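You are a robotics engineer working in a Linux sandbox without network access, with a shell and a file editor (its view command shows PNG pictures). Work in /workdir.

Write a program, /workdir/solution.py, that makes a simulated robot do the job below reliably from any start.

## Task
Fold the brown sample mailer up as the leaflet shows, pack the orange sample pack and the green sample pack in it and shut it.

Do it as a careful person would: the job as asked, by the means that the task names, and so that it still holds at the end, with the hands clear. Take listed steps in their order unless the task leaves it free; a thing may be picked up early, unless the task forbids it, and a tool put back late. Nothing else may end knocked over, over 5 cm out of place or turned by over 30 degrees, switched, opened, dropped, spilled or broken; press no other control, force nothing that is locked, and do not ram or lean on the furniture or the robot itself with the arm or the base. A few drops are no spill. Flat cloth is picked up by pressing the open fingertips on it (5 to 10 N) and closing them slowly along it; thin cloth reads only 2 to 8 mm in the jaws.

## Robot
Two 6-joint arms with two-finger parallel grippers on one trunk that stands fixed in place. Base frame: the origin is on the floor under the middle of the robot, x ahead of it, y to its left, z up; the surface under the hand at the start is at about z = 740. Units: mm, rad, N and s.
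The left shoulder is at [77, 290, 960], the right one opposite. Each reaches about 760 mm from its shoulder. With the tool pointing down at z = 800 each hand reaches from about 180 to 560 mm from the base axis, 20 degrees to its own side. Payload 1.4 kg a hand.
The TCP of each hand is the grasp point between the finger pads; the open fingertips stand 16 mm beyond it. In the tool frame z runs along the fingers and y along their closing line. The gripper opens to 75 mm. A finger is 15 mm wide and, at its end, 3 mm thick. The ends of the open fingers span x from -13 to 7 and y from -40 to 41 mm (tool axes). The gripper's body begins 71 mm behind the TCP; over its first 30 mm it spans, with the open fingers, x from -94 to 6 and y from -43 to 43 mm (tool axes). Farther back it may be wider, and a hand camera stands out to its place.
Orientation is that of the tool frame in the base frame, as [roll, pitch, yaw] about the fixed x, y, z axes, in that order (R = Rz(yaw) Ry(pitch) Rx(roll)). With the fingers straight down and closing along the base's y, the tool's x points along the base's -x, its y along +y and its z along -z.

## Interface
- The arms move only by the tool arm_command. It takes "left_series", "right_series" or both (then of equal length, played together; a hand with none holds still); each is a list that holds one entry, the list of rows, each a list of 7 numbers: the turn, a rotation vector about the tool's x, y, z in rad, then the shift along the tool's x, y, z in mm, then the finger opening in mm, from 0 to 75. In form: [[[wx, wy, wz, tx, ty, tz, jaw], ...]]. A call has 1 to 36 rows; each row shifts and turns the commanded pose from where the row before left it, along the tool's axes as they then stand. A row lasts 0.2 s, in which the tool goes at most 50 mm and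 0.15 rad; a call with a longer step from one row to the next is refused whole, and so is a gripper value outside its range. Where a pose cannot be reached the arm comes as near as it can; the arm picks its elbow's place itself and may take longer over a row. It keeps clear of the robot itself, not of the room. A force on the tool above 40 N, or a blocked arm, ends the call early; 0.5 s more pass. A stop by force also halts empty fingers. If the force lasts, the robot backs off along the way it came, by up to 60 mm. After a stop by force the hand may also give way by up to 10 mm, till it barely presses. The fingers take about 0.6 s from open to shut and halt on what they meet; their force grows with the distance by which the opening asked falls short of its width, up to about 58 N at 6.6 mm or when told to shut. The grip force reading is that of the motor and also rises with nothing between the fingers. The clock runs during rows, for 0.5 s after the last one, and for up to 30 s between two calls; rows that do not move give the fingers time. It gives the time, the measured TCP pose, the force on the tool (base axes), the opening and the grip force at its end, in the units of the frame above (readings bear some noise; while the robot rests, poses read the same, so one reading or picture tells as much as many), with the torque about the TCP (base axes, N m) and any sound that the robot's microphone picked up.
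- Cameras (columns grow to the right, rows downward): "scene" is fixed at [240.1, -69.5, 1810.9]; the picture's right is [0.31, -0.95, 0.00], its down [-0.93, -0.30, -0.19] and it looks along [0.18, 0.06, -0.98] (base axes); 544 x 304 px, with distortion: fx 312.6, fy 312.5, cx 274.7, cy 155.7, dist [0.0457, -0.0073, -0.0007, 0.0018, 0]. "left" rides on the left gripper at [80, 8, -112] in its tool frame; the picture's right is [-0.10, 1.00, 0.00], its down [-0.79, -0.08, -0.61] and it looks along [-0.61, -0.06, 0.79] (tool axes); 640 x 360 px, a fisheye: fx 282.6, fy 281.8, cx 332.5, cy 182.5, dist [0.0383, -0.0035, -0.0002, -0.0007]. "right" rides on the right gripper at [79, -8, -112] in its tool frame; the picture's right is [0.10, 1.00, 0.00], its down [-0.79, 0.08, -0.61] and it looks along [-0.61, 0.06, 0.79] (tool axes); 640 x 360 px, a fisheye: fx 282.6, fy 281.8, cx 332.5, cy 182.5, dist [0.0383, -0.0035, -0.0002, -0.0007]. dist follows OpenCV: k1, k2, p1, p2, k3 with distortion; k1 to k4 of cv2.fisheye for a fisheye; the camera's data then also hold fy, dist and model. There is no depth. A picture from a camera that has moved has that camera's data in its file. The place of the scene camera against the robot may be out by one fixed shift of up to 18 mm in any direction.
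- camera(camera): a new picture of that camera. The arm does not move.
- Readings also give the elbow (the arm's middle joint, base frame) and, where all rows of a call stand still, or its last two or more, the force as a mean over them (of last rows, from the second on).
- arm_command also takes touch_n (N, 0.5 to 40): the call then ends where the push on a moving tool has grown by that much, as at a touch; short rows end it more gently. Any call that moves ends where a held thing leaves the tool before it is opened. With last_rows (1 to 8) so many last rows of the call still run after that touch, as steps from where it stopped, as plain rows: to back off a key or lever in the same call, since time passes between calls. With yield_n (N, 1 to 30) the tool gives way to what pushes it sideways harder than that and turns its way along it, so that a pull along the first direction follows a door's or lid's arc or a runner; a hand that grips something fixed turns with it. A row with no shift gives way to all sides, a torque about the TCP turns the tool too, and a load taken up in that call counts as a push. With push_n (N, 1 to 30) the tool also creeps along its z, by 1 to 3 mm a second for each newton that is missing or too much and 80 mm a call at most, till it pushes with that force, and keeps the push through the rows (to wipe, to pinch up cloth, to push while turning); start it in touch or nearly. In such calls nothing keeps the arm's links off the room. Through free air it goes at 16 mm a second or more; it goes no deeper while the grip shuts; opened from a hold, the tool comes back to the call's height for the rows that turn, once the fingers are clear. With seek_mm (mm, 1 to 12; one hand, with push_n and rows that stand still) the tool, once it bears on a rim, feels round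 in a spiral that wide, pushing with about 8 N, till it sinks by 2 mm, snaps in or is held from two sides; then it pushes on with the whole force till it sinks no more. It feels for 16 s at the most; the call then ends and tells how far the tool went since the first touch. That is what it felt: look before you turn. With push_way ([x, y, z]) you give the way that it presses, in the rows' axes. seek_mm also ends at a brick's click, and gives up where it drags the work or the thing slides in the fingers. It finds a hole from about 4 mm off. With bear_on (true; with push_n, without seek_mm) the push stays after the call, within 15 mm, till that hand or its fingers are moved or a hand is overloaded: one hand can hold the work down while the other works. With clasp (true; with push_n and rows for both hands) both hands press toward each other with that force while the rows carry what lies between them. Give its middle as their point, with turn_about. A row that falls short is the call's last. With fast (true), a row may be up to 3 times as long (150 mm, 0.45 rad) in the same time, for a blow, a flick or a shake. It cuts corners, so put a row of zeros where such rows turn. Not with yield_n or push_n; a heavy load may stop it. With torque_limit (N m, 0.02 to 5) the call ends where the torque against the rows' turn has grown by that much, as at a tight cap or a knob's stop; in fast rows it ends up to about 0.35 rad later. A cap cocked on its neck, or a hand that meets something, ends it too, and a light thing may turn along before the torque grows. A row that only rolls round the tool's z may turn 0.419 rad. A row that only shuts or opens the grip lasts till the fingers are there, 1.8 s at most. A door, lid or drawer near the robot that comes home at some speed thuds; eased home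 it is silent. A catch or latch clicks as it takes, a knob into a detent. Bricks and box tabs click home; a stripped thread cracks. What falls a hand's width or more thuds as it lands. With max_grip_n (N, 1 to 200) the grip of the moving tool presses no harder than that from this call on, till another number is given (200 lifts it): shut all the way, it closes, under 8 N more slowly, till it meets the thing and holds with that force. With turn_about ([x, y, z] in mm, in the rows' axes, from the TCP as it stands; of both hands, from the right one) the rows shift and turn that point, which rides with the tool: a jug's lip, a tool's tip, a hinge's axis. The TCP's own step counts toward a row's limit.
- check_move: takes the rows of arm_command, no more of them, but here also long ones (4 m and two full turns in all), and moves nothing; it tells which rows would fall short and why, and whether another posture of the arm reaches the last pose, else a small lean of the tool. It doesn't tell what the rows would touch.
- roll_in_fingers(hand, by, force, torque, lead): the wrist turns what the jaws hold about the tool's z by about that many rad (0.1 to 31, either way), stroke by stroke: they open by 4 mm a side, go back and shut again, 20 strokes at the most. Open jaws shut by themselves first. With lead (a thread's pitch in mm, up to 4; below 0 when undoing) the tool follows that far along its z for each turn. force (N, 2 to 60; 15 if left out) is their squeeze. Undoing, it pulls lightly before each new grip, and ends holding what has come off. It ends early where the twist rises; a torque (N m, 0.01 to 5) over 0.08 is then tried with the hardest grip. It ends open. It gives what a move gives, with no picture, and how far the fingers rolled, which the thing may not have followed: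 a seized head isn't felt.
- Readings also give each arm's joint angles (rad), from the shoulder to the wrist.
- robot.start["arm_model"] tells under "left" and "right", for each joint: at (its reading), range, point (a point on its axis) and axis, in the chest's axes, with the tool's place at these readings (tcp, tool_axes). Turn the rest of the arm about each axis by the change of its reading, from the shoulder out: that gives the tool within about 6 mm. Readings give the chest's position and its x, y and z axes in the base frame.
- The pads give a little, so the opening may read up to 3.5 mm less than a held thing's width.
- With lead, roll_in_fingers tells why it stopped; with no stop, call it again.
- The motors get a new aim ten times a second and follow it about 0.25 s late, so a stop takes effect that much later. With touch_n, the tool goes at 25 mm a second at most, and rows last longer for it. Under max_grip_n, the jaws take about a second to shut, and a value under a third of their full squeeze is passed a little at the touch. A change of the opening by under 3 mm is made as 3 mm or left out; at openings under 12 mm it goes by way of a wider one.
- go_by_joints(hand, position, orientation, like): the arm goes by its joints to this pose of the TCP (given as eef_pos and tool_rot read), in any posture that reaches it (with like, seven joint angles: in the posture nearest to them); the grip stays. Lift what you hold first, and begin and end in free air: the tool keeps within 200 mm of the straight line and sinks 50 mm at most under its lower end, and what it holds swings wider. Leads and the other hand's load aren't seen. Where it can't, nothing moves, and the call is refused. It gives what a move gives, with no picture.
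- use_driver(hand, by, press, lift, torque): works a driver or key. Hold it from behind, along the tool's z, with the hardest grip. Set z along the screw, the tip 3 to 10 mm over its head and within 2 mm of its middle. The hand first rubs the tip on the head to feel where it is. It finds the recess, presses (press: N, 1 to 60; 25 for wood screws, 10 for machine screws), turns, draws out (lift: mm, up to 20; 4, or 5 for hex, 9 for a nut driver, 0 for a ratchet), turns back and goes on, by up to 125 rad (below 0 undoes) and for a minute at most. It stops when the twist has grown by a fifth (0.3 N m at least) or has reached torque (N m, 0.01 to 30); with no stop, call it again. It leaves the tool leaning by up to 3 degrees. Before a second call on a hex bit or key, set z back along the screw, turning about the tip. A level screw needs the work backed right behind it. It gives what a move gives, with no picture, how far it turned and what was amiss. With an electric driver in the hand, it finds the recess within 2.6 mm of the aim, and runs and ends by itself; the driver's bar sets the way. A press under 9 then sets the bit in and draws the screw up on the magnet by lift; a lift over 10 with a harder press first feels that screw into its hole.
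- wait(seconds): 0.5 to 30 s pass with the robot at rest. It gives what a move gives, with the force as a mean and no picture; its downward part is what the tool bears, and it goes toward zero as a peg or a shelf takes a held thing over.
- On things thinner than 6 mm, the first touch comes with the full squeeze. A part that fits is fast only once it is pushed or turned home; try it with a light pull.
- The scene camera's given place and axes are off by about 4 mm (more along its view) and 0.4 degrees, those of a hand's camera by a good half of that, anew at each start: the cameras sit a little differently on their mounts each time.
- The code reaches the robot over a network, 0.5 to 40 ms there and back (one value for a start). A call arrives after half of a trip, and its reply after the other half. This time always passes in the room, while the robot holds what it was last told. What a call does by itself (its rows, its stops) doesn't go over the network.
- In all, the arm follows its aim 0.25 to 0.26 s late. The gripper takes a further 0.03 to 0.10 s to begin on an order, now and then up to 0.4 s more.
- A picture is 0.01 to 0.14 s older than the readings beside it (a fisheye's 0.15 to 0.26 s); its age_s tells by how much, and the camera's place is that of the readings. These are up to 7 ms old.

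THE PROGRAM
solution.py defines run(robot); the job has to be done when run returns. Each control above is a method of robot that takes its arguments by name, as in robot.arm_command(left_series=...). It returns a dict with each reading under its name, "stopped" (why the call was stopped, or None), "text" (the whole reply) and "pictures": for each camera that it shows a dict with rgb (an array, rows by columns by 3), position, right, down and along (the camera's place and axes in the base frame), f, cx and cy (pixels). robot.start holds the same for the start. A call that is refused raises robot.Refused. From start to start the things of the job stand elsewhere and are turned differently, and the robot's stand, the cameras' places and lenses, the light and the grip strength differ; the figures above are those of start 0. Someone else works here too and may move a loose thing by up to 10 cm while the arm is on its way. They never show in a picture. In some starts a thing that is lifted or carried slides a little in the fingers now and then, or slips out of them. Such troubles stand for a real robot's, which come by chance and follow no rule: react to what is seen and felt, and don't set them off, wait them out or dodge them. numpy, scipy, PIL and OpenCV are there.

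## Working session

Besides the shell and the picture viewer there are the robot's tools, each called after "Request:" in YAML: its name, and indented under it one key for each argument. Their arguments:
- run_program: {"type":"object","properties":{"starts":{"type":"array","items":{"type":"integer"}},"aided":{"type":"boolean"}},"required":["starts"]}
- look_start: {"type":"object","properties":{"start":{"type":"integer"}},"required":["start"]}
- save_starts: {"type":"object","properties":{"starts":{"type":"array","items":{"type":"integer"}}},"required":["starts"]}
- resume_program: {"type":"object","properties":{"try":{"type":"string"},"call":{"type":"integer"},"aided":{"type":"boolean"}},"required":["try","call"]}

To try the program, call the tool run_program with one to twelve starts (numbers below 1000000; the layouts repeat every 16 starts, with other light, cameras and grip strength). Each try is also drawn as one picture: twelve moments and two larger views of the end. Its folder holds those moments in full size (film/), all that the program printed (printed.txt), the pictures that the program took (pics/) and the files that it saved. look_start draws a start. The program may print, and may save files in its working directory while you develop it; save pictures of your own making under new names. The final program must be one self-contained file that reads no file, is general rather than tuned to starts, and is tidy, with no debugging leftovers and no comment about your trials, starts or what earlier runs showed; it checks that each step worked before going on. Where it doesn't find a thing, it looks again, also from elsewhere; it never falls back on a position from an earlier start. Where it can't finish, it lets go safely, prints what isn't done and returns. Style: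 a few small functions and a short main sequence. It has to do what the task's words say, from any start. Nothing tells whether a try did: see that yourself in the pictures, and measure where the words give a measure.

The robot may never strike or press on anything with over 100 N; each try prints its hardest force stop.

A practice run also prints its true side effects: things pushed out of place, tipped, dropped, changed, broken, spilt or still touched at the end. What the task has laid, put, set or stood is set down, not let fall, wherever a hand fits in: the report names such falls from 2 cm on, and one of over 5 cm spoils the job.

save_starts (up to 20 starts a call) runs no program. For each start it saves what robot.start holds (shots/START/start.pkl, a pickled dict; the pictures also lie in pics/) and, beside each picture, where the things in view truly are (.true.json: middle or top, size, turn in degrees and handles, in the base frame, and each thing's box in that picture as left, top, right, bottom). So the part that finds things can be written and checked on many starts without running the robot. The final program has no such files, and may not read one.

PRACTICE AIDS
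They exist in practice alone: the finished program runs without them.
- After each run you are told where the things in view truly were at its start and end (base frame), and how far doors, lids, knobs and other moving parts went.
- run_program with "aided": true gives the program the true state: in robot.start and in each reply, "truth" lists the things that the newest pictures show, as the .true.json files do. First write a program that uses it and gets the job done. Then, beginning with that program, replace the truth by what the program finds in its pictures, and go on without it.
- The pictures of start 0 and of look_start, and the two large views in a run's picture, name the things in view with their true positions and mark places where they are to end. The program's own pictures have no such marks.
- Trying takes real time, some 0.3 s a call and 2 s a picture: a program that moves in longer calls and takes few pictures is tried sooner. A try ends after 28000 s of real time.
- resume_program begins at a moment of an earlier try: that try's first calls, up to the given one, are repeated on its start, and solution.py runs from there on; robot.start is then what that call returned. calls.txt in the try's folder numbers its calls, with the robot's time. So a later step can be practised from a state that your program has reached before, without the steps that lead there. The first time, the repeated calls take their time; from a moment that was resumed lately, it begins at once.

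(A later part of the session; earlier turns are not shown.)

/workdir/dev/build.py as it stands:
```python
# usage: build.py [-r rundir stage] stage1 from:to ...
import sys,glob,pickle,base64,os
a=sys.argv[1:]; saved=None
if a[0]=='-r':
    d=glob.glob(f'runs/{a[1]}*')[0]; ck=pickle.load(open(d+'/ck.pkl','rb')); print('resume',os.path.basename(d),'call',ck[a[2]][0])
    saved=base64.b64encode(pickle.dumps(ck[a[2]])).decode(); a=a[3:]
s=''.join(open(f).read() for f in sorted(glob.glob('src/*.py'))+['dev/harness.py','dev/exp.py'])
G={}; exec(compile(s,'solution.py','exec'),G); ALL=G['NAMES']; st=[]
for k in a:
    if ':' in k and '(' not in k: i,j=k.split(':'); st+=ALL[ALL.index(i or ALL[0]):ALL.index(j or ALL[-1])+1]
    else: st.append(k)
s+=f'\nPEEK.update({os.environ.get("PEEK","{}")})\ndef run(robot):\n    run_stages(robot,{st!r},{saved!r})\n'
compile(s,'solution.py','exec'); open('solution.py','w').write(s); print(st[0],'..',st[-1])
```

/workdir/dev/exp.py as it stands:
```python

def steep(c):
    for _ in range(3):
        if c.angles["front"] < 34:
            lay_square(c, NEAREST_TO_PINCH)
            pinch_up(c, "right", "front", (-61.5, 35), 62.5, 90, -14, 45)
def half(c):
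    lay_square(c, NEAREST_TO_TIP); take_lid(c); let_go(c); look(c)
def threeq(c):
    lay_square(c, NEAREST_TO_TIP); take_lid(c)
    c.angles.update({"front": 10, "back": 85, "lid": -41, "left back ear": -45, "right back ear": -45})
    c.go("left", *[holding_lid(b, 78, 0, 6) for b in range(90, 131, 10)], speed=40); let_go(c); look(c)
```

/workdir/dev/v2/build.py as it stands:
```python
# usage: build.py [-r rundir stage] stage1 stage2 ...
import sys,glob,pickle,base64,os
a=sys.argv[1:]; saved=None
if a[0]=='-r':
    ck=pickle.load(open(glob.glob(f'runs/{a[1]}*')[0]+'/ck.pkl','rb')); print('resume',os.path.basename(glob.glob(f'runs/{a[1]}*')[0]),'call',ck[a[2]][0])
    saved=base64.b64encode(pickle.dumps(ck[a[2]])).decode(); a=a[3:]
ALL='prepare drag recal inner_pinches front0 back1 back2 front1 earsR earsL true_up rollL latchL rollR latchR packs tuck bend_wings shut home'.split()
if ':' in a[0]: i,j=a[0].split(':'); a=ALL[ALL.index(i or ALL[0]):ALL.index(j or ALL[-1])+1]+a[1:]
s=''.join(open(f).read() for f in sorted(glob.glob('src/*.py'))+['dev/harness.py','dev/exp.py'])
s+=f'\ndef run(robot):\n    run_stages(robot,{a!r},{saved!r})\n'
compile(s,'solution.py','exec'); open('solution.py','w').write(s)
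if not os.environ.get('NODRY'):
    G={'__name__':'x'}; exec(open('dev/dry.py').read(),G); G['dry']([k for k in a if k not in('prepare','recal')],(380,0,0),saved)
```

```bash
cd /workdir; python3 dev/p.py 128 '' '' 'take_lid|LOOK|touch_down|Trouble|let_go|==' | cut -c1-130 | head -90
```

```text
# 128_start104
== steep call 215 t 318
234 LOOK [371 -2 -1] err[0 0 -1] F=19 Li=15 Ri=16
253 LOOK [372 -3 -1] err[0 0 -1] F=27
271 LOOK [371 -3 -1] err[0 0 -1] F=30
== half call 271 t 393
272 take_lid: R[-72 -21 89] e[-4 -6 -2] f[3 3 -1] g75/0 Li=15 Ri=16 F=32
273 take_lid: R[-71 -21 22] e[-3 -6 -5] f[0 -1 4] g75/0 z5 t4| F=16
274 touch_down: R[-72 -21 18] e[-4 -6 -5] f[0 0 4] g75/0 z10 t9|
275 touch_down: R[-72 -21 16] e[-4 -6 -5] f[-2 -2 3] g75/0 z12 t11|
276 touch_down: R[-71 -22 15] e[-3 -7 -5] f[0 0 4] g75/0 z14 t12|
277 touch_down: R[-72 -22 13] e[-4 -6 -5] f[-1 -1 4] g75/0 |[-2 0 0] z16 t14|
278 touch_down: R[-72 -22 12] e[-4 -7 -5] f[-1 0 3] g75/0 |[-2 0 0] z17 t16|
279 touch_down: R[-72 -22 11] e[-4 -6 -4] f[-3 -6 13] g75/0 |[-2 0 0] z17 t16|
280 take_lid: L[183 176 91] e[-1 -1 -5] f[-1 0 1] g75/0 |[-2 0 0] z17 t16|
281 take_lid: L[200 64 70] f[-6 0 2] g75/0 |[-2 0 0] z17 t16|
282 take_lid: L[193 67 65] e[-2 -1 -2] f[6 -1 -3] g26/0 |[-2 0 0] z17 t16|
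283 take_lid: R[-71 -23 9] e[-4 -8 -6] f[0 -1 26] g74/0 F=13 B=20 lid=8 Lw=9
284 take_lid: R[-54 -25 0] e[-12 -10 -5] f[0 -2 26] g20/0 |[-6 0 0]|
285 take_lid: L[77 65 146] e[2 -1 -1] f[5 -1 -2] g26/0 |[-6 0 0]| B=74
286 take_lid: L[80 67 142] e[3 -1 1] f[-2 0 2] g13/1 |[-6 0 0]| Lw=1
287 take_lid: L[77 67 141] f[2 0 5] g2/58 |[-6 0 0]| lid=14
288 let_go: L[78 67 143] f[3 1 -2] g22/0 |[-6 0 0]| lid=8
289 let_go: L[82 138 178] e[2 0 0] f[-4 0 0] g22/0 |[-6 0 0]| B=29
291 let_go: R[-49 -20 4] e[4 4 2] f[1 -2 4] g41/0 |[-7 1 0]| lid=-1
292 let_go: R[-50 -22 85] e[4 3 0] f[0 0 -2] g41/0 |[-8 0 0]|
297 LOOK [363 -3 0] moved [-8 0 1] F=16 B=28
== threeq call 297 t 433
298 take_lid: R[-75 -21 90] e[-7 -6 -1] f[3 3 -1] g74/0
299 take_lid: R[-74 -22 24] e[-6 -7 -3] f[0 -1 2] g74/0
300 touch_down: R[-74 -21 20] e[-6 -6 -3] f[-1 0 3] g74/0 F=9
301 touch_down: R[-73 -21 19] e[-5 -6 -3] f[0 0 4] g74/0
302 touch_down: R[-74 -20 18] e[-6 -6 -2] f[0 0 4] g74/0 z1 t1|
303 touch_down: R[-74 -21 15] e[-6 -6 -3] f[0 0 4] g74/0 z4 t3| F=6
304 touch_down: R[-74 -21 14] e[-6 -6 -3] f[0 0 4] g74/0 z5 t4|
305 touch_down: R[-73 -21 13] e[-6 -6 -2] f[-2 0 3] g74/0 z6 t5|
306 touch_down: R[-74 -21 12] e[-6 -6 -2] f[-1 -1 6] g74/1 z7 t6|
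307 touch_down: R[-74 -21 11] e[-6 -6 -1] f[-3 -5 11] g74/0 z7 t6|
308 take_lid: L[177 177 99] e[-1 0 -4] f[0 0 3] g75/0 z7 t6|
309 take_lid: L[180 64 103] e[2 0 0] f[-5 0 2] g75/0 z7 t6|
310 take_lid: L[172 68 98] e[0 0 -2] f[6 -1 -4] g26/0 z8 t7|
311 take_lid: R[-73 -23 12] e[-5 -8 -4] f[0 0 20] g74/0 F=13 B=42
312 take_lid: R[-58 -24 2] e[-16 -9 -4] f[0 -1 23] g20/0 |[-7 1 0]|
314 take_lid: L[78 68 146] e[3 2 -1] f[4 -2 -2] g26/1 |[-7 1 0]| B=75 lid=6 Lw=7
315 take_lid: L[83 67 144] e[7 -1 3] f[-3 0 1] g14/1 |[-7 1 0]| Lw=1
316 take_lid: L[78 68 141] e[2 0 1] f[4 1 4] g2/58 |[-7 1 0]| B=72 lid=15
318 let_go: L[31 71 128] e[0 3 -3] f[1 0 -3] g22/1 |[-7 1 0]| B=106 lid=-15
319 let_go: L[42 142 160] e[3 2 -2] f[-5 -1 0] g22/0 |[-7 1 0]| B=67
321 let_go: R[-58 -23 6] e[2 4 4] f[3 2 -1] g40/0 |[-10 0 0]| F=9 B=51 lid=-20
322 let_go: R[-60 -23 86] e[0 4 2] f[0 0 -2] g40/0 |[-11 -1 0]| F=13
327 LOOK [353 -4 0] moved [-11 -1 0] B=51 lid=-19
== raise_back call 327 t 477
336 LOOK [359 -2 0] moved [-9 -2 0]
345 LOOK [366 0 0] moved [-2 0 0] err[2 -1 -1]
346 take_lid: R[-73 -18 89] e[-5 -3 -2] f[2 3 -2] g75/0
347 take_lid: R[-74 -21 22] e[-6 -6 -5] f[1 -1 3] g75/0 F=10
348 touch_down: R[-74 -21 17] e[-6 -6 -6] f[-1 0 4] g75/0 z1 t1| F=7
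349 touch_down: R[-74 -22 16] e[-6 -7 -5] f[-1 0 3] g75/0 z3 t2|
350 touch_down: R[-74 -21 14] e[-6 -6 -6] f[0 -1 4] g75/0 z5 t4|
351 touch_down: R[-74 -22 13] e[-6 -7 -5] f[0 0 3] g75/0 z6 t5|
352 touch_down: R[-74 -22 13] e[-6 -7 -4] f[0 0 4] g75/0 z7 t6|
353 touch_down: R[-74 -22 12] e[-6 -7 -4] f[-2 -2 8] g75/0 z8 t7|
354 touch_down: R[-74 -22 11] e[-6 -6 -3] f[-3 -4 13] g75/0 z8 t7|
355 take_lid: L[157 173 114] e[-2 0 -6] f[0 -1 2] g75/0 z8 t7|
356 take_lid: L[158 62 119] e[-1 0 -2] f[-4 0 3] g75/0 z8 t7|
357 take_lid: L[151 66 112] e[-2 -1 -4] f[4 -1 -3] g26/0 z9 t8|
358 take_lid: R[-75 -24 11] e[-7 -9 -5] f[0 -1 24] g74/0 F=13 B=63
359 take_lid: R[-57 -26 -1] e[-16 -10 -6] f[-1 -3 27] g20/0 |[-4 1 0]|
360 take_lid: L[76 65 146] f[4 0 -2] g26/0 |[-4 1 0]| B=90 lid=-14 Lw=4
361 take_lid: L[76 67 140] f[-4 1 0] g13/0 |[-4 1 0]| Lw=1
362 take_lid: L[72 66 140] e[-4 -2 0] f[-4 3 0] g2/58 |[-3 1 0]| B=82 lid=3
382 LOOK [363 0 -1] moved [-3 0 -1] err[1 -1 -1] B=88 lid=-38 LBe=-44 RBe=-45
== raise_front call 382 t 559
391 LOOK [376 1 0] moved [-10 1 0]
400 LOOK [385 1 1] moved [-1 1 1] err[2 0 0] B=86
405 touch_down: R[-136 -29 10] e[-5 -4 -5] f[0 0 3] B=86 LBe=-43 RBe=-43 lid=-40
406 touch_down: R[-133 -26 11] e[-2 -1 -2] f[0 -1 3]
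407 touch_down: R[-133 -26 10] e[-2 -1 -2] f[-1 1 3]
408 touch_down: R[-134 -26 8] e[-2 -1 -2] f[-2 0 2]
409 touch_down: R[-134 -26 7] e[-2 -1 -2] f[0 0 3]
410 touch_down: R[-134 -26 6] e[-3 -1 -2] f[0 1 3]
411 touch_down: R[-133 -27 5] e[-2 -2 -1] f[-2 -1 3]
412 touch_down: R[-134 -27 3] e[-3 -2 -1] f[-2 -5 8]
437 LOOK [384 -1 1] err[2 0 -1] F=92 LFe=-28 RFe=-29
```

```bash
cd /workdir && : > dev/exp.py && python3 dev/build.py :
```

```text
calibrate .. shut_lid
```

Request:
run_program:
  starts: [205,206,207,208,209,210,211,212,215,216]
  aided: true

```text
start 205: the program ran to its end; ended at 988 s after 594 calls; force stops 0; side effects: none; picture: runs/129_start205/film.png
truly, at the start (base frame, mm): brown sample mailer middle [425.0, 74.0, 741.0], turned -127.0 degrees; orange sample pack middle [496.0, 451.0, 749.0], turned 141.0 degrees; brown sample mailer inside top [428.0, 72.0, 743.0], turned -127.0 degrees; green sample pack middle [478.0, -289.0, 749.0], turned 107.0 degrees; brown sample mailer left front ear middle [426.0, 227.0, 741.0], turned to -0.0 degrees (shut 90.0, open 0.0); brown sample mailer right lid wing middle [505.0, -126.0, 741.0], turned to 0.0 degrees (shut 90.0, open 0.0); brown sample mailer right inner wall middle [304.0, -84.0, 741.0], turned to 0.0 degrees (shut 90.0, open 0.0)
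truly, at the end (base frame, mm): brown sample mailer left wall top middle [387.0, 104.0, 805.0], turned to 87.9 degrees (shut 90.0, open 0.0); brown sample mailer right wall top middle [390.0, -86.0, 805.0], turned to 88.6 degrees (shut 90.0, open 0.0); brown sample mailer left outer wall middle [387.0, 108.0, 773.0], turned to 89.6 degrees (shut 90.0, open 0.0); brown sample mailer left lid wing middle [387.0, 95.0, 779.0], turned to 93.5 degrees (shut 90.0, open 0.0); brown sample mailer left inner wall middle [387.0, 100.0, 774.0], turned to 91.5 degrees (shut 90.0, open 0.0); brown sample mailer right outer wall middle [390.0, -89.0, 773.0], turned to 89.6 degrees (shut 90.0, open 0.0); brown sample mailer right lid wing middle [391.0, -78.0, 779.0], turned to 89.1 degrees (shut 90.0, open 0.0); brown sample mailer right inner wall middle [390.0, -82.0, 774.0], turned to 90.7 degrees (shut 90.0, open 0.0); brown sample mailer lid middle [389.0, 9.0, 802.0], turned to 91.3 degrees (shut 90.0, open 0.0); brown sample mailer back wall middle [449.0, 10.0, 773.0], turned to 91.0 degrees (shut 90.0, open 0.0); brown sample mailer front wall middle [327.0, 8.0, 773.0], turned to 89.4 degrees (shut 90.0, open 0.0)
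truly, parts that move: brown sample mailer left front ear turns from 90 (shut) to 0 (open) degrees: -0 at the start, -34.1 to 151.5 on the way, 89.5 at the end; brown sample mailer right lid wing turns from 90 (shut) to 0 (open) degrees: 0 at the start, 0 to 155.9 on the way, 89.1 at the end; brown sample mailer right inner wall turns from 90 (shut) to 0 (open) degrees: 0 at the start, -0.2 to 127.7 on the way, 90.7 at the end; brown sample mailer left outer wall turns from 90 (shut) to 0 (open) degrees: 0 at the start, -0.1 to 90.5 on the way, 89.6 at the end; brown sample mailer front wall turns from 90 (shut) to 0 (open) degrees: 0 at the start, 0 to 148.3 on the way, 89.4 at the end; brown sample mailer left wall top turns from 90 (shut) to 0 (open) degrees: 0 at the start, -0.8 to 90.7 on the way, 87.9 at the end; brown sample mailer left inner wall turns from 90 (shut) to 0 (open) degrees: 0 at the start, -0.2 to 127.9 on the way, 91.5 at the end; brown sample mailer right back ear turns from 90 (shut) to 0 (open) degrees: 0 at the start, -78.9 to 158.3 on the way, 89.5 at the end
END shut_lid 987.7

start 206: the program ran to its end; ended at 955 s after 548 calls; force stops 0; side effects: none; picture: runs/129_start206/film.png
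truly, at the start (base frame, mm): brown sample mailer middle [376.0, -46.0, 741.0], turned -94.0 degrees; orange sample pack middle [389.0, 332.0, 749.0], turned -132.0 degrees; brown sample mailer inside top [380.0, -47.0, 743.0], turned -94.0 degrees; green sample pack middle [453.0, -280.0, 749.0], turned -113.0 degrees; brown sample mailer left front ear middle [294.0, 83.0, 741.0], turned to -0.0 degrees (shut 90.0, open 0.0); brown sample mailer left wall top middle [389.0, 118.0, 741.0], turned to 0.0 degrees (shut 90.0, open 0.0); brown sample mailer left outer wall middle [386.0, 83.0, 741.0], turned to 0.0 degrees (shut 90.0, open 0.0); brown sample mailer left inner wall middle [391.0, 152.0, 741.0], turned to 0.0 degrees (shut 90.0, open 0.0); brown sample mailer front wall middle [283.0, -39.0, 741.0], turned to 0.0 degrees (shut 90.0, open 0.0); brown sample mailer right front ear middle [275.0, -161.0, 741.0], turned to -0.0 degrees (shut 90.0, open 0.0); brown sample mailer right outer wall middle [366.0, -176.0, 741.0], turned to 0.0 degrees (shut 90.0, open 0.0); brown sample mailer left back ear middle [477.0, 69.0, 741.0], turned to 0.0 degrees (shut 90.0, open 0.0); brown sample mailer right wall top middle [363.0, -211.0, 741.0], turned to 0.0 degrees (shut 90.0, open 0.0); brown sample mailer right inner wall middle [361.0, -245.0, 741.0], turned to 0.0 degrees (shut 90.0, open 0.0); brown sample mailer right back ear middle [458.0, -175.0, 741.0], turned to 0.0 degrees (shut 90.0, open 0.0); brown sample mailer back wall middle [469.0, -54.0, 741.0], turned to -0.0 degrees (shut 90.0, open 0.0)
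truly, at the end (base frame, mm): brown sample mailer left wall top middle [378.0, 104.0, 805.0], turned to 87.5 degrees (shut 90.0, open 0.0); brown sample mailer right wall top middle [379.0, -87.0, 805.0], turned to 88.7 degrees (shut 90.0, open 0.0); brown sample mailer left outer wall middle [378.0, 107.0, 773.0], turned to 89.6 degrees (shut 90.0, open 0.0); brown sample mailer left lid wing middle [378.0, 94.0, 779.0], turned to 93.7 degrees (shut 90.0, open 0.0); brown sample mailer left inner wall middle [378.0, 100.0, 774.0], turned to 91.9 degrees (shut 90.0, open 0.0); brown sample mailer right outer wall middle [379.0, -90.0, 773.0], turned to 89.6 degrees (shut 90.0, open 0.0); brown sample mailer right lid wing middle [379.0, -78.0, 779.0], turned to 89.9 degrees (shut 90.0, open 0.0); brown sample mailer right inner wall middle [379.0, -83.0, 774.0], turned to 90.6 degrees (shut 90.0, open 0.0); brown sample mailer lid middle [379.0, 9.0, 802.0], turned to 91.1 degrees (shut 90.0, open 0.0); brown sample mailer back wall middle [439.0, 9.0, 773.0], turned to 91.1 degrees (shut 90.0, open 0.0); brown sample mailer front wall middle [317.0, 8.0, 773.0], turned to 89.3 degrees (shut 90.0, open 0.0)
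truly, parts that move: brown sample mailer left front ear turns from 90 (shut) to 0 (open) degrees: -0 at the start, -27.9 to 154.9 on the way, 89.5 at the end; brown sample mailer left wall top turns from 90 (shut) to 0 (open) degrees: 0 at the start, -0.5 to 90.3 on the way, 87.5 at the end; brown sample mailer left outer wall turns from 90 (shut) to 0 (open) degrees: 0 at the start, -0.1 to 90.5 on the way, 89.6 at the end; brown sample mailer left inner wall turns from 90 (shut) to 0 (open) degrees: 0 at the start, -0.1 to 125.6 on the way, 91.9 at the end; brown sample mailer front wall turns from 90 (shut) to 0 (open) degrees: 0 at the start, 0 to 146.9 on the way, 89.3 at the end; brown sample mailer right front ear turns from 90 (shut) to 0 (open) degrees: -0 at the start, -27.9 to 154.7 on the way, 89.5 at the end; brown sample mailer right outer wall turns from 90 (shut) to 0 (open) degrees: 0 at the start, -0.1 to 90.4 on the way, 89.6 at the end; brown sample mailer left back ear turns from 90 (shut) to 0 (open) degrees: 0 at the start, -77.5 to 154.7 on the way, 89.6 at the end
END shut_lid 955.2

start 207: the program ran to its end; ended at 1010 s after 616 calls; force stops 0; side effects: none; picture: runs/129_start207/film.png
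truly, at the start (base frame, mm): brown sample mailer middle [391.0, 93.0, 741.0], turned -108.0 degrees; orange sample pack middle [458.0, 483.0, 749.0], turned 11.0 degrees; brown sample mailer inside top [394.0, 92.0, 743.0], turned -108.0 degrees; green sample pack middle [363.0, -279.0, 749.0], turned 155.0 degrees; brown sample mailer left front ear middle [340.0, 238.0, 741.0], turned to -0.0 degrees (shut 90.0, open 0.0); brown sample mailer left outer wall middle [430.0, 217.0, 741.0], turned to 0.0 degrees (shut 90.0, open 0.0); brown sample mailer front wall middle [302.0, 121.0, 741.0], turned to 0.0 degrees (shut 90.0, open 0.0); brown sample mailer left wall top middle [440.0, 251.0, 741.0], turned to 0.0 degrees (shut 90.0, open 0.0); brown sample mailer left inner wall middle [451.0, 283.0, 741.0], turned to 0.0 degrees (shut 90.0, open 0.0); brown sample mailer right front ear middle [266.0, 4.0, 741.0], turned to -0.0 degrees (shut 90.0, open 0.0); brown sample mailer right inner wall middle [331.0, -96.0, 741.0], turned to 0.0 degrees (shut 90.0, open 0.0); brown sample mailer right wall top middle [341.0, -64.0, 741.0], turned to 0.0 degrees (shut 90.0, open 0.0); brown sample mailer right outer wall middle [352.0, -31.0, 741.0], turned to 0.0 degrees (shut 90.0, open 0.0); brown sample mailer left back ear middle [515.0, 183.0, 741.0], turned to 0.0 degrees (shut 90.0, open 0.0); brown sample mailer back wall middle [480.0, 65.0, 741.0], turned to -0.0 degrees (shut 90.0, open 0.0); brown sample mailer right back ear middle [441.0, -51.0, 741.0], turned to 0.0 degrees (shut 90.0, open 0.0)
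truly, at the end (base frame, mm): brown sample mailer left wall top middle [385.0, 102.0, 805.0], turned to 88.2 degrees (shut 90.0, open 0.0); brown sample mailer right wall top middle [384.0, -88.0, 805.0], turned to 88.7 degrees (shut 90.0, open 0.0); brown sample mailer left outer wall middle [385.0, 106.0, 773.0], turned to 89.6 degrees (shut 90.0, open 0.0); brown sample mailer left lid wing middle [385.0, 92.0, 779.0], turned to 93.8 degrees (shut 90.0, open 0.0); brown sample mailer left inner wall middle [385.0, 98.0, 774.0], turned to 91.2 degrees (shut 90.0, open 0.0); brown sample mailer right outer wall middle [384.0, -92.0, 773.0], turned to 89.6 degrees (shut 90.0, open 0.0); brown sample mailer right lid wing middle [385.0, -80.0, 779.0], turned to 90.1 degrees (shut 90.0, open 0.0); brown sample mailer right inner wall middle [384.0, -84.0, 774.0], turned to 90.6 degrees (shut 90.0, open 0.0); brown sample mailer lid middle [385.0, 7.0, 802.0], turned to 91.1 degrees (shut 90.0, open 0.0); brown sample mailer back wall middle [446.0, 7.0, 773.0], turned to 91.1 degrees (shut 90.0, open 0.0); brown sample mailer front wall middle [323.0, 7.0, 773.0], turned to 89.3 degrees (shut 90.0, open 0.0)
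truly, parts that move: brown sample mailer left front ear turns from 90 (shut) to 0 (open) degrees: -0 at the start, -33.6 to 155.4 on the way, 89.5 at the end; brown sample mailer left outer wall turns from 90 (shut) to 0 (open) degrees: 0 at the start, -0.1 to 90.5 on the way, 89.6 at the end; brown sample mailer front wall turns from 90 (shut) to 0 (open) degrees: 0 at the start, 0 to 148.3 on the way, 89.3 at the end; brown sample mailer left wall top turns from 90 (shut) to 0 (open) degrees: 0 at the start, -1.4 to 91.1 on the way, 88.2 at the end; brown sample mailer left inner wall turns from 90 (shut) to 0 (open) degrees: 0 at the start, 0 to 128.7 on the way, 91.2 at the end; brown sample mailer right front ear turns from 90 (shut) to 0 (open) degrees: -0 at the start, -33.6 to 156.5 on the way, 89.5 at the end; brown sample mailer right inner wall turns from 90 (shut) to 0 (open) degrees: 0 at the start, -0.1 to 129.9 on the way, 90.6 at the end; brown sample mailer right wall top turns from 90 (shut) to 0 (open) degrees: 0 at the start, -0.5 to 90.4 on the way, 88.7 at the end
END shut_lid 1010.4

start 208: the program ran to its end; ended at 974 s after 589 calls; force stops 0; side effects: none; picture: runs/129_start208/film.png
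truly, at the start (base frame, mm): brown sample mailer middle [307.0, -7.0, 741.0], turned -90.0 degrees; orange sample pack middle [333.0, 301.0, 749.0], turned -58.0 degrees; brown sample mailer inside top [311.0, -7.0, 743.0], turned -90.0 degrees; green sample pack middle [406.0, -346.0, 749.0], turned 161.0 degrees; brown sample mailer left wall top middle [306.0, 158.0, 741.0], turned to 0.0 degrees (shut 90.0, open 0.0); brown sample mailer left inner wall middle [306.0, 192.0, 741.0], turned to 0.0 degrees (shut 90.0, open 0.0); brown sample mailer left back ear middle [398.0, 116.0, 741.0], turned to 0.0 degrees (shut 90.0, open 0.0); brown sample mailer left outer wall middle [306.0, 123.0, 741.0], turned to 0.0 degrees (shut 90.0, open 0.0); brown sample mailer right outer wall middle [308.0, -137.0, 741.0], turned to 0.0 degrees (shut 90.0, open 0.0); brown sample mailer right wall top middle [308.0, -172.0, 741.0], turned to 0.0 degrees (shut 90.0, open 0.0); brown sample mailer left lid wing middle [492.0, 105.0, 741.0], turned to 0.0 degrees (shut 90.0, open 0.0); brown sample mailer right inner wall middle [308.0, -206.0, 741.0], turned to 0.0 degrees (shut 90.0, open 0.0); brown sample mailer left front ear middle [215.0, 115.0, 741.0], turned to -0.0 degrees (shut 90.0, open 0.0); brown sample mailer right front ear middle [216.0, -130.0, 741.0], turned to -0.0 degrees (shut 90.0, open 0.0); brown sample mailer right back ear middle [400.0, -129.0, 741.0], turned to 0.0 degrees (shut 90.0, open 0.0); brown sample mailer back wall middle [400.0, -6.0, 741.0], turned to -0.0 degrees (shut 90.0, open 0.0)
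truly, at the end (base frame, mm): brown sample mailer left wall top middle [374.0, 94.0, 805.0], turned to 87.5 degrees (shut 90.0, open 0.0); brown sample mailer right wall top middle [371.0, -96.0, 805.0], turned to 88.7 degrees (shut 90.0, open 0.0); brown sample mailer left outer wall middle [374.0, 97.0, 773.0], turned to 89.6 degrees (shut 90.0, open 0.0); brown sample mailer right outer wall middle [371.0, -100.0, 773.0], turned to 89.6 degrees (shut 90.0, open 0.0); brown sample mailer left lid wing middle [374.0, 84.0, 779.0], turned to 93.7 degrees (shut 90.0, open 0.0); brown sample mailer left inner wall middle [374.0, 90.0, 774.0], turned to 91.9 degrees (shut 90.0, open 0.0); brown sample mailer right lid wing middle [371.0, -88.0, 779.0], turned to 89.9 degrees (shut 90.0, open 0.0); brown sample mailer right inner wall middle [371.0, -93.0, 774.0], turned to 90.6 degrees (shut 90.0, open 0.0); brown sample mailer lid middle [373.0, -1.0, 802.0], turned to 91.1 degrees (shut 90.0, open 0.0); brown sample mailer back wall middle [433.0, -2.0, 773.0], turned to 91.1 degrees (shut 90.0, open 0.0); brown sample mailer front wall middle [310.0, 0.0, 773.0], turned to 89.3 degrees (shut 90.0, open 0.0)
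truly, parts that move: brown sample mailer left wall top turns from 90 (shut) to 0 (open) degrees: 0 at the start, -0.7 to 90.4 on the way, 87.5 at the end; brown sample mailer left inner wall turns from 90 (shut) to 0 (open) degrees: 0 at the start, -0.1 to 123.9 on the way, 91.9 at the end; brown sample mailer left back ear turns from 90 (shut) to 0 (open) degrees: 0 at the start, -78.9 to 157.1 on the way, 89.5 at the end; brown sample mailer left outer wall turns from 90 (shut) to 0 (open) degrees: 0 at the start, -0.1 to 90.4 on the way, 89.6 at the end; brown sample mailer right outer wall turns from 90 (shut) to 0 (open) degrees: 0 at the start, -0.1 to 90.5 on the way, 89.6 at the end; brown sample mailer right wall top turns from 90 (shut) to 0 (open) degrees: 0 at the start, -0.6 to 90.3 on the way, 88.7 at the end; brown sample mailer left lid wing turns from 90 (shut) to 0 (open) degrees: 0 at the start, 0 to 157.3 on the way, 93.7 at the end; brown sample mailer right inner wall turns from 90 (shut) to 0 (open) degrees: 0 at the start, -0.1 to 124.6 on the way, 90.6 at the end
END shut_lid 973.8

start 209: the program ran to its end; ended at 967 s after 579 calls; force stops 0; side effects: none; picture: runs/129_start209/film.png
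truly, at the start (base frame, mm): brown sample mailer middle [429.0, 80.0, 741.0], turned -55.0 degrees; orange sample pack middle [452.0, 429.0, 749.0], turned 130.0 degrees; brown sample mailer inside top [432.0, 82.0, 743.0], turned -55.0 degrees; green sample pack middle [472.0, -198.0, 749.0], turned 24.0 degrees; brown sample mailer left inner wall middle [315.0, 244.0, 741.0], turned to 0.0 degrees (shut 90.0, open 0.0); brown sample mailer left wall top middle [335.0, 215.0, 741.0], turned to 0.0 degrees (shut 90.0, open 0.0); brown sample mailer left back ear middle [434.0, 233.0, 741.0], turned to 0.0 degrees (shut 90.0, open 0.0); brown sample mailer left outer wall middle [355.0, 187.0, 741.0], turned to 0.0 degrees (shut 90.0, open 0.0); brown sample mailer left lid wing middle [518.0, 276.0, 741.0], turned to 0.0 degrees (shut 90.0, open 0.0); brown sample mailer left front ear middle [283.0, 128.0, 741.0], turned to -0.0 degrees (shut 90.0, open 0.0); brown sample mailer back wall middle [505.0, 133.0, 741.0], turned to -0.0 degrees (shut 90.0, open 0.0); brown sample mailer lid middle [580.0, 185.0, 741.0], turned to 0.0 degrees (shut 90.0, open 0.0); brown sample mailer front wall middle [352.0, 27.0, 741.0], turned to 0.0 degrees (shut 90.0, open 0.0); brown sample mailer tuck flap middle [652.0, 235.0, 741.0], turned to -0.0 degrees (shut 90.0, open 0.0); brown sample mailer right back ear middle [574.0, 32.0, 741.0], turned to 0.0 degrees (shut 90.0, open 0.0); brown sample mailer right lid wing middle [644.0, 95.0, 741.0], turned to 0.0 degrees (shut 90.0, open 0.0)
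truly, at the end (base frame, mm): brown sample mailer left wall top middle [388.0, 107.0, 805.0], turned to 87.7 degrees (shut 90.0, open 0.0); brown sample mailer right wall top middle [390.0, -84.0, 805.0], turned to 88.7 degrees (shut 90.0, open 0.0); brown sample mailer left outer wall middle [388.0, 110.0, 773.0], turned to 89.6 degrees (shut 90.0, open 0.0); brown sample mailer left lid wing middle [388.0, 97.0, 779.0], turned to 93.7 degrees (shut 90.0, open 0.0); brown sample mailer left inner wall middle [388.0, 103.0, 774.0], turned to 91.7 degrees (shut 90.0, open 0.0); brown sample mailer right outer wall middle [390.0, -87.0, 773.0], turned to 89.6 degrees (shut 90.0, open 0.0); brown sample mailer right lid wing middle [390.0, -74.0, 779.0], turned to 92.2 degrees (shut 90.0, open 0.0); brown sample mailer right inner wall middle [390.0, -80.0, 774.0], turned to 90.7 degrees (shut 90.0, open 0.0); brown sample mailer lid middle [389.0, 12.0, 802.0], turned to 91.1 degrees (shut 90.0, open 0.0); brown sample mailer back wall middle [450.0, 12.0, 773.0], turned to 91.1 degrees (shut 90.0, open 0.0); brown sample mailer front wall middle [327.0, 11.0, 773.0], turned to 89.3 degrees (shut 90.0, open 0.0)
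truly, parts that move: brown sample mailer left inner wall turns from 90 (shut) to 0 (open) degrees: 0 at the start, 0 to 126.7 on the way, 91.7 at the end; brown sample mailer left wall top turns from 90 (shut) to 0 (open) degrees: 0 at the start, -1.3 to 90.6 on the way, 87.7 at the end; brown sample mailer left back ear turns from 90 (shut) to 0 (open) degrees: 0 at the start, -78.9 to 154.8 on the way, 89.5 at the end; brown sample mailer left outer wall turns from 90 (shut) to 0 (open) degrees: 0 at the start, -0.1 to 90.5 on the way, 89.6 at the end; brown sample mailer left lid wing turns from 90 (shut) to 0 (open) degrees: 0 at the start, 0 to 157.1 on the way, 93.7 at the end; brown sample mailer left front ear turns from 90 (shut) to 0 (open) degrees: -0 at the start, -35.9 to 154.8 on the way, 89.5 at the end; brown sample mailer back wall turns from 90 (shut) to 0 (open) degrees: -0 at the start, -0.4 to 161.8 on the way, 91.1 at the end; brown sample mailer lid turns from 90 (shut) to 0 (open) degrees: 0 at the start, -83.9 to 91.1 on the way, 91.1 at the end
END shut_lid 966.8

start 210: the program ran to its end; ended at 1161 s after 698 calls; force stops 0; side effects: none; picture: runs/129_start210/film.png
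truly, at the start (base frame, mm): brown sample mailer middle [274.0, -6.0, 741.0], turned -81.0 degrees; orange sample pack middle [301.0, 367.0, 749.0], turned -69.0 degrees; brown sample mailer inside top [278.0, -5.0, 743.0], turned -81.0 degrees; green sample pack middle [369.0, -250.0, 749.0], turned -146.0 degrees; brown sample mailer right outer wall middle [294.0, -135.0, 741.0], turned to 0.0 degrees (shut 90.0, open 0.0); brown sample mailer right back ear middle [383.0, -113.0, 741.0], turned to 0.0 degrees (shut 90.0, open 0.0); brown sample mailer right wall top middle [299.0, -169.0, 741.0], turned to 0.0 degrees (shut 90.0, open 0.0); brown sample mailer back wall middle [366.0, 8.0, 741.0], turned to -0.0 degrees (shut 90.0, open 0.0); brown sample mailer right inner wall middle [304.0, -203.0, 741.0], turned to 0.0 degrees (shut 90.0, open 0.0); brown sample mailer right front ear middle [202.0, -141.0, 741.0], turned to -0.0 degrees (shut 90.0, open 0.0); brown sample mailer right lid wing middle [474.0, -87.0, 741.0], turned to 0.0 degrees (shut 90.0, open 0.0); brown sample mailer front wall middle [182.0, -20.0, 741.0], turned to 0.0 degrees (shut 90.0, open 0.0); brown sample mailer lid middle [456.0, 22.0, 741.0], turned to -0.0 degrees (shut 90.0, open 0.0); brown sample mailer left outer wall middle [254.0, 122.0, 741.0], turned to 0.0 degrees (shut 90.0, open 0.0); brown sample mailer left wall top middle [249.0, 157.0, 741.0], turned to 0.0 degrees (shut 90.0, open 0.0); brown sample mailer left front ear middle [165.0, 101.0, 741.0], turned to -0.0 degrees (shut 90.0, open 0.0)
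truly, at the end (base frame, mm): brown sample mailer left wall top middle [377.0, 105.0, 805.0], turned to 87.2 degrees (shut 90.0, open 0.0); brown sample mailer right wall top middle [384.0, -85.0, 805.0], turned to 89.1 degrees (shut 90.0, open 0.0); brown sample mailer left outer wall middle [377.0, 109.0, 773.0], turned to 89.6 degrees (shut 90.0, open 0.0); brown sample mailer left lid wing middle [378.0, 96.0, 779.0], turned to 93.3 degrees (shut 90.0, open 0.0); brown sample mailer left inner wall middle [378.0, 102.0, 774.0], turned to 92.2 degrees (shut 90.0, open 0.0); brown sample mailer right outer wall middle [384.0, -88.0, 773.0], turned to 89.6 degrees (shut 90.0, open 0.0); brown sample mailer right lid wing middle [384.0, -76.0, 779.0], turned to 91.3 degrees (shut 90.0, open 0.0); brown sample mailer right inner wall middle [384.0, -81.0, 774.0], turned to 90.2 degrees (shut 90.0, open 0.0); brown sample mailer lid middle [381.0, 10.0, 802.0], turned to 91.2 degrees (shut 90.0, open 0.0); brown sample mailer back wall middle [442.0, 13.0, 773.0], turned to 91.0 degrees (shut 90.0, open 0.0); brown sample mailer front wall middle [319.0, 8.0, 773.0], turned to 89.3 degrees (shut 90.0, open 0.0); mailer leaflet middle [776.0, 146.0, 873.0], turned -95.0 degrees
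truly, parts that move: brown sample mailer right outer wall turns from 90 (shut) to 0 (open) degrees: 0 at the start, -0.1 to 90.6 on the way, 89.6 at the end; brown sample mailer right back ear turns from 90 (shut) to 0 (open) degrees: 0 at the start, -78.9 to 156.5 on the way, 89.5 at the end; brown sample mailer right wall top turns from 90 (shut) to 0 (open) degrees: 0 at the start, -0.7 to 90.8 on the way, 89.1 at the end; brown sample mailer back wall turns from 90 (shut) to 0 (open) degrees: -0 at the start, -0.4 to 161.5 on the way, 91 at the end; brown sample mailer right inner wall turns from 90 (shut) to 0 (open) degrees: 0 at the start, -0.1 to 128.4 on the way, 90.2 at the end; brown sample mailer right front ear turns from 90 (shut) to 0 (open) degrees: -0 at the start, -48.8 to 155.6 on the way, 89.5 at the end; brown sample mailer right lid wing turns from 90 (shut) to 0 (open) degrees: 0 at the start, 0 to 155.1 on the way, 91.3 at the end; brown sample mailer front wall turns from 90 (shut) to 0 (open) degrees: 0 at the start, 0 to 152.2 on the way, 89.3 at the end
Trouble: a move was stopped: out of reach
Trouble: the orange pack is not in the tray
END shut_lid 1161.2

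start 211: the program ran to its end; ended at 1231 s after 722 calls; force stops 0; side effects: none; picture: runs/129_start211/film.png
truly, at the start (base frame, mm): brown sample mailer middle [327.0, 114.0, 741.0], turned -60.0 degrees; orange sample pack middle [319.0, 405.0, 749.0], turned -79.0 degrees; brown sample mailer inside top [330.0, 116.0, 743.0], turned -60.0 degrees; green sample pack middle [425.0, -227.0, 749.0], turned 4.0 degrees; brown sample mailer left back ear middle [344.0, 266.0, 741.0], turned to 0.0 degrees (shut 90.0, open 0.0); brown sample mailer left outer wall middle [261.0, 227.0, 741.0], turned to 0.0 degrees (shut 90.0, open 0.0); brown sample mailer left wall top middle [244.0, 257.0, 741.0], turned to 0.0 degrees (shut 90.0, open 0.0); brown sample mailer left inner wall middle [227.0, 286.0, 741.0], turned to 0.0 degrees (shut 90.0, open 0.0); brown sample mailer back wall middle [407.0, 161.0, 741.0], turned to -0.0 degrees (shut 90.0, open 0.0); brown sample mailer left lid wing middle [431.0, 303.0, 741.0], turned to 0.0 degrees (shut 90.0, open 0.0); brown sample mailer left front ear middle [186.0, 174.0, 741.0], turned to -0.0 degrees (shut 90.0, open 0.0); brown sample mailer lid middle [486.0, 207.0, 741.0], turned to 0.0 degrees (shut 90.0, open 0.0); brown sample mailer front wall middle [247.0, 68.0, 741.0], turned to 0.0 degrees (shut 90.0, open 0.0); brown sample mailer right back ear middle [468.0, 55.0, 741.0], turned to 0.0 degrees (shut 90.0, open 0.0); brown sample mailer tuck flap middle [562.0, 251.0, 741.0], turned to -0.0 degrees (shut 90.0, open 0.0); brown sample mailer right outer wall middle [392.0, 2.0, 741.0], turned to 0.0 degrees (shut 90.0, open 0.0)
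truly, at the end (base frame, mm): brown sample mailer left wall top middle [379.0, 99.0, 805.0], turned to 87.5 degrees (shut 90.0, open 0.0); brown sample mailer right wall top middle [378.0, -91.0, 805.0], turned to 88.8 degrees (shut 90.0, open 0.0); brown sample mailer left outer wall middle [379.0, 103.0, 773.0], turned to 89.6 degrees (shut 90.0, open 0.0); brown sample mailer left lid wing middle [379.0, 90.0, 779.0], turned to 93.9 degrees (shut 90.0, open 0.0); brown sample mailer right outer wall middle [378.0, -94.0, 773.0], turned to 89.6 degrees (shut 90.0, open 0.0); brown sample mailer left inner wall middle [379.0, 96.0, 774.0], turned to 91.9 degrees (shut 90.0, open 0.0); brown sample mailer right lid wing middle [379.0, -83.0, 779.0], turned to 90.5 degrees (shut 90.0, open 0.0); brown sample mailer right inner wall middle [378.0, -87.0, 774.0], turned to 90.5 degrees (shut 90.0, open 0.0); brown sample mailer lid middle [379.0, 4.0, 802.0], turned to 91.1 degrees (shut 90.0, open 0.0); brown sample mailer back wall middle [439.0, 4.0, 773.0], turned to 91.1 degrees (shut 90.0, open 0.0); brown sample mailer tuck flap middle [320.0, 4.0, 772.0], turned to 88.5 degrees (shut 90.0, open 0.0); brown sample mailer front wall middle [317.0, 4.0, 773.0], turned to 89.3 degrees (shut 90.0, open 0.0)
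truly, parts that move: brown sample mailer left back ear turns from 90 (shut) to 0 (open) degrees: 0 at the start, -78.9 to 160.9 on the way, 89.5 at the end; brown sample mailer left outer wall turns from 90 (shut) to 0 (open) degrees: 0 at the start, -0.1 to 90.5 on the way, 89.6 at the end; brown sample mailer left wall top turns from 90 (shut) to 0 (open) degrees: 0 at the start, -0.5 to 90.3 on the way, 87.5 at the end; brown sample mailer left inner wall turns from 90 (shut) to 0 (open) degrees: 0 at the start, 0 to 125.7 on the way, 91.9 at the end; brown sample mailer back wall turns from 90 (shut) to 0 (open) degrees: -0 at the start, -0.4 to 161.7 on the way, 91.1 at the end; brown sample mailer left lid wing turns from 90 (shut) to 0 (open) degrees: 0 at the start, 0 to 157.4 on the way, 93.9 at the end; brown sample mailer left front ear turns from 90 (shut) to 0 (open) degrees: -0 at the start, -55.6 to 154.2 on the way, 89.5 at the end; brown sample mailer lid turns from 90 (shut) to 0 (open) degrees: 0 at the start, -82.2 to 91.1 on the way, 91.1 at the end
Trouble: the wall slipped from the fingers
Trouble: the end walls are not upright
END shut_lid 1230.7

start 212: the program ran to its end; ended at 1032 s after 627 calls; force stops 1, the hardest at 40 N; side effects: none; picture: runs/129_start212/film.png
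truly, at the start (base frame, mm): brown sample mailer middle [332.0, -63.0, 741.0], turned -107.0 degrees; orange sample pack middle [383.0, 291.0, 749.0], turned 150.0 degrees; brown sample mailer inside top [335.0, -64.0, 743.0], turned -107.0 degrees; green sample pack middle [399.0, -352.0, 749.0], turned 117.0 degrees; brown sample mailer right back ear middle [382.0, -207.0, 741.0], turned to 0.0 degrees (shut 90.0, open 0.0); brown sample mailer right outer wall middle [293.0, -187.0, 741.0], turned to 0.0 degrees (shut 90.0, open 0.0); brown sample mailer right wall top middle [282.0, -220.0, 741.0], turned to 0.0 degrees (shut 90.0, open 0.0); brown sample mailer right lid wing middle [475.0, -224.0, 741.0], turned to 0.0 degrees (shut 90.0, open 0.0); brown sample mailer back wall middle [421.0, -91.0, 741.0], turned to -0.0 degrees (shut 90.0, open 0.0); brown sample mailer right inner wall middle [272.0, -253.0, 741.0], turned to 0.0 degrees (shut 90.0, open 0.0); brown sample mailer left front ear middle [281.0, 82.0, 741.0], turned to -0.0 degrees (shut 90.0, open 0.0); brown sample mailer front wall middle [243.0, -35.0, 741.0], turned to 0.0 degrees (shut 90.0, open 0.0); brown sample mailer lid middle [508.0, -118.0, 741.0], turned to -0.0 degrees (shut 90.0, open 0.0); brown sample mailer left outer wall middle [371.0, 61.0, 741.0], turned to 0.0 degrees (shut 90.0, open 0.0); brown sample mailer right front ear middle [207.0, -152.0, 741.0], turned to -0.0 degrees (shut 90.0, open 0.0); brown sample mailer left wall top middle [381.0, 95.0, 741.0], turned to 0.0 degrees (shut 90.0, open 0.0)
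truly, at the end (base frame, mm): brown sample mailer left wall top middle [371.0, 105.0, 805.0], turned to 88.1 degrees (shut 90.0, open 0.0); brown sample mailer right wall top middle [376.0, -85.0, 805.0], turned to 88.8 degrees (shut 90.0, open 0.0); brown sample mailer left outer wall middle [371.0, 108.0, 773.0], turned to 89.6 degrees (shut 90.0, open 0.0); brown sample mailer left lid wing middle [371.0, 95.0, 779.0], turned to 94.3 degrees (shut 90.0, open 0.0); brown sample mailer left inner wall middle [371.0, 101.0, 774.0], turned to 91.3 degrees (shut 90.0, open 0.0); brown sample mailer right outer wall middle [376.0, -89.0, 773.0], turned to 89.6 degrees (shut 90.0, open 0.0); brown sample mailer right lid wing middle [376.0, -76.0, 779.0], turned to 92.5 degrees (shut 90.0, open 0.0); brown sample mailer right inner wall middle [376.0, -81.0, 774.0], turned to 90.5 degrees (shut 90.0, open 0.0); brown sample mailer lid middle [374.0, 10.0, 802.0], turned to 91.1 degrees (shut 90.0, open 0.0); brown sample mailer back wall middle [434.0, 12.0, 773.0], turned to 91.1 degrees (shut 90.0, open 0.0); brown sample mailer front wall middle [312.0, 8.0, 773.0], turned to 89.3 degrees (shut 90.0, open 0.0)
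truly, parts that move: brown sample mailer right back ear turns from 90 (shut) to 0 (open) degrees: 0 at the start, -78.6 to 163.5 on the way, 89.5 at the end; brown sample mailer right outer wall turns from 90 (shut) to 0 (open) degrees: 0 at the start, -0.1 to 90.5 on the way, 89.6 at the end; brown sample mailer right wall top turns from 90 (shut) to 0 (open) degrees: 0 at the start, -1.2 to 90.7 on the way, 88.8 at the end; brown sample mailer right lid wing turns from 90 (shut) to 0 (open) degrees: 0 at the start, 0 to 156.9 on the way, 92.5 at the end; brown sample mailer back wall turns from 90 (shut) to 0 (open) degrees: -0 at the start, -0.4 to 161.3 on the way, 91.1 at the end; brown sample mailer right inner wall turns from 90 (shut) to 0 (open) degrees: 0 at the start, 0 to 129.9 on the way, 90.5 at the end; brown sample mailer left front ear turns from 90 (shut) to 0 (open) degrees: -0 at the start, -53.3 to 154.9 on the way, 89.5 at the end; brown sample mailer front wall turns from 90 (shut) to 0 (open) degrees: 0 at the start, 0 to 153.6 on the way, 89.3 at the end
Trouble: a move was stopped: stopped in row 7 (right hand): the force on the tool passed its limit at 40 N (the readings
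END shut_lid 1031.6

start 215: the program ran to its end; ended at 1084 s after 659 calls; force stops 0; side effects: none; picture: runs/129_start215/film.png
truly, at the start (base frame, mm): brown sample mailer middle [289.0, 22.0, 741.0], turned -72.0 degrees; orange sample pack middle [337.0, 408.0, 749.0], turned 54.0 degrees; brown sample mailer inside top [293.0, 23.0, 743.0], turned -72.0 degrees; green sample pack middle [360.0, -331.0, 749.0], turned -131.0 degrees; brown sample mailer right outer wall middle [329.0, -102.0, 741.0], turned to 0.0 degrees (shut 90.0, open 0.0); brown sample mailer left back ear middle [339.0, 167.0, 741.0], turned to 0.0 degrees (shut 90.0, open 0.0); brown sample mailer right wall top middle [340.0, -135.0, 741.0], turned to 0.0 degrees (shut 90.0, open 0.0); brown sample mailer left outer wall middle [249.0, 146.0, 741.0], turned to 0.0 degrees (shut 90.0, open 0.0); brown sample mailer right inner wall middle [351.0, -167.0, 741.0], turned to 0.0 degrees (shut 90.0, open 0.0); brown sample mailer right front ear middle [240.0, -123.0, 741.0], turned to -0.0 degrees (shut 90.0, open 0.0); brown sample mailer left wall top middle [238.0, 179.0, 741.0], turned to 0.0 degrees (shut 90.0, open 0.0); brown sample mailer back wall middle [378.0, 51.0, 741.0], turned to -0.0 degrees (shut 90.0, open 0.0); brown sample mailer left inner wall middle [228.0, 211.0, 741.0], turned to 0.0 degrees (shut 90.0, open 0.0); brown sample mailer right back ear middle [414.0, -66.0, 741.0], turned to 0.0 degrees (shut 90.0, open 0.0); brown sample mailer left front ear middle [164.0, 110.0, 741.0], turned to -0.0 degrees (shut 90.0, open 0.0); brown sample mailer left lid wing middle [431.0, 184.0, 741.0], turned to 0.0 degrees (shut 90.0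, open 0.0)
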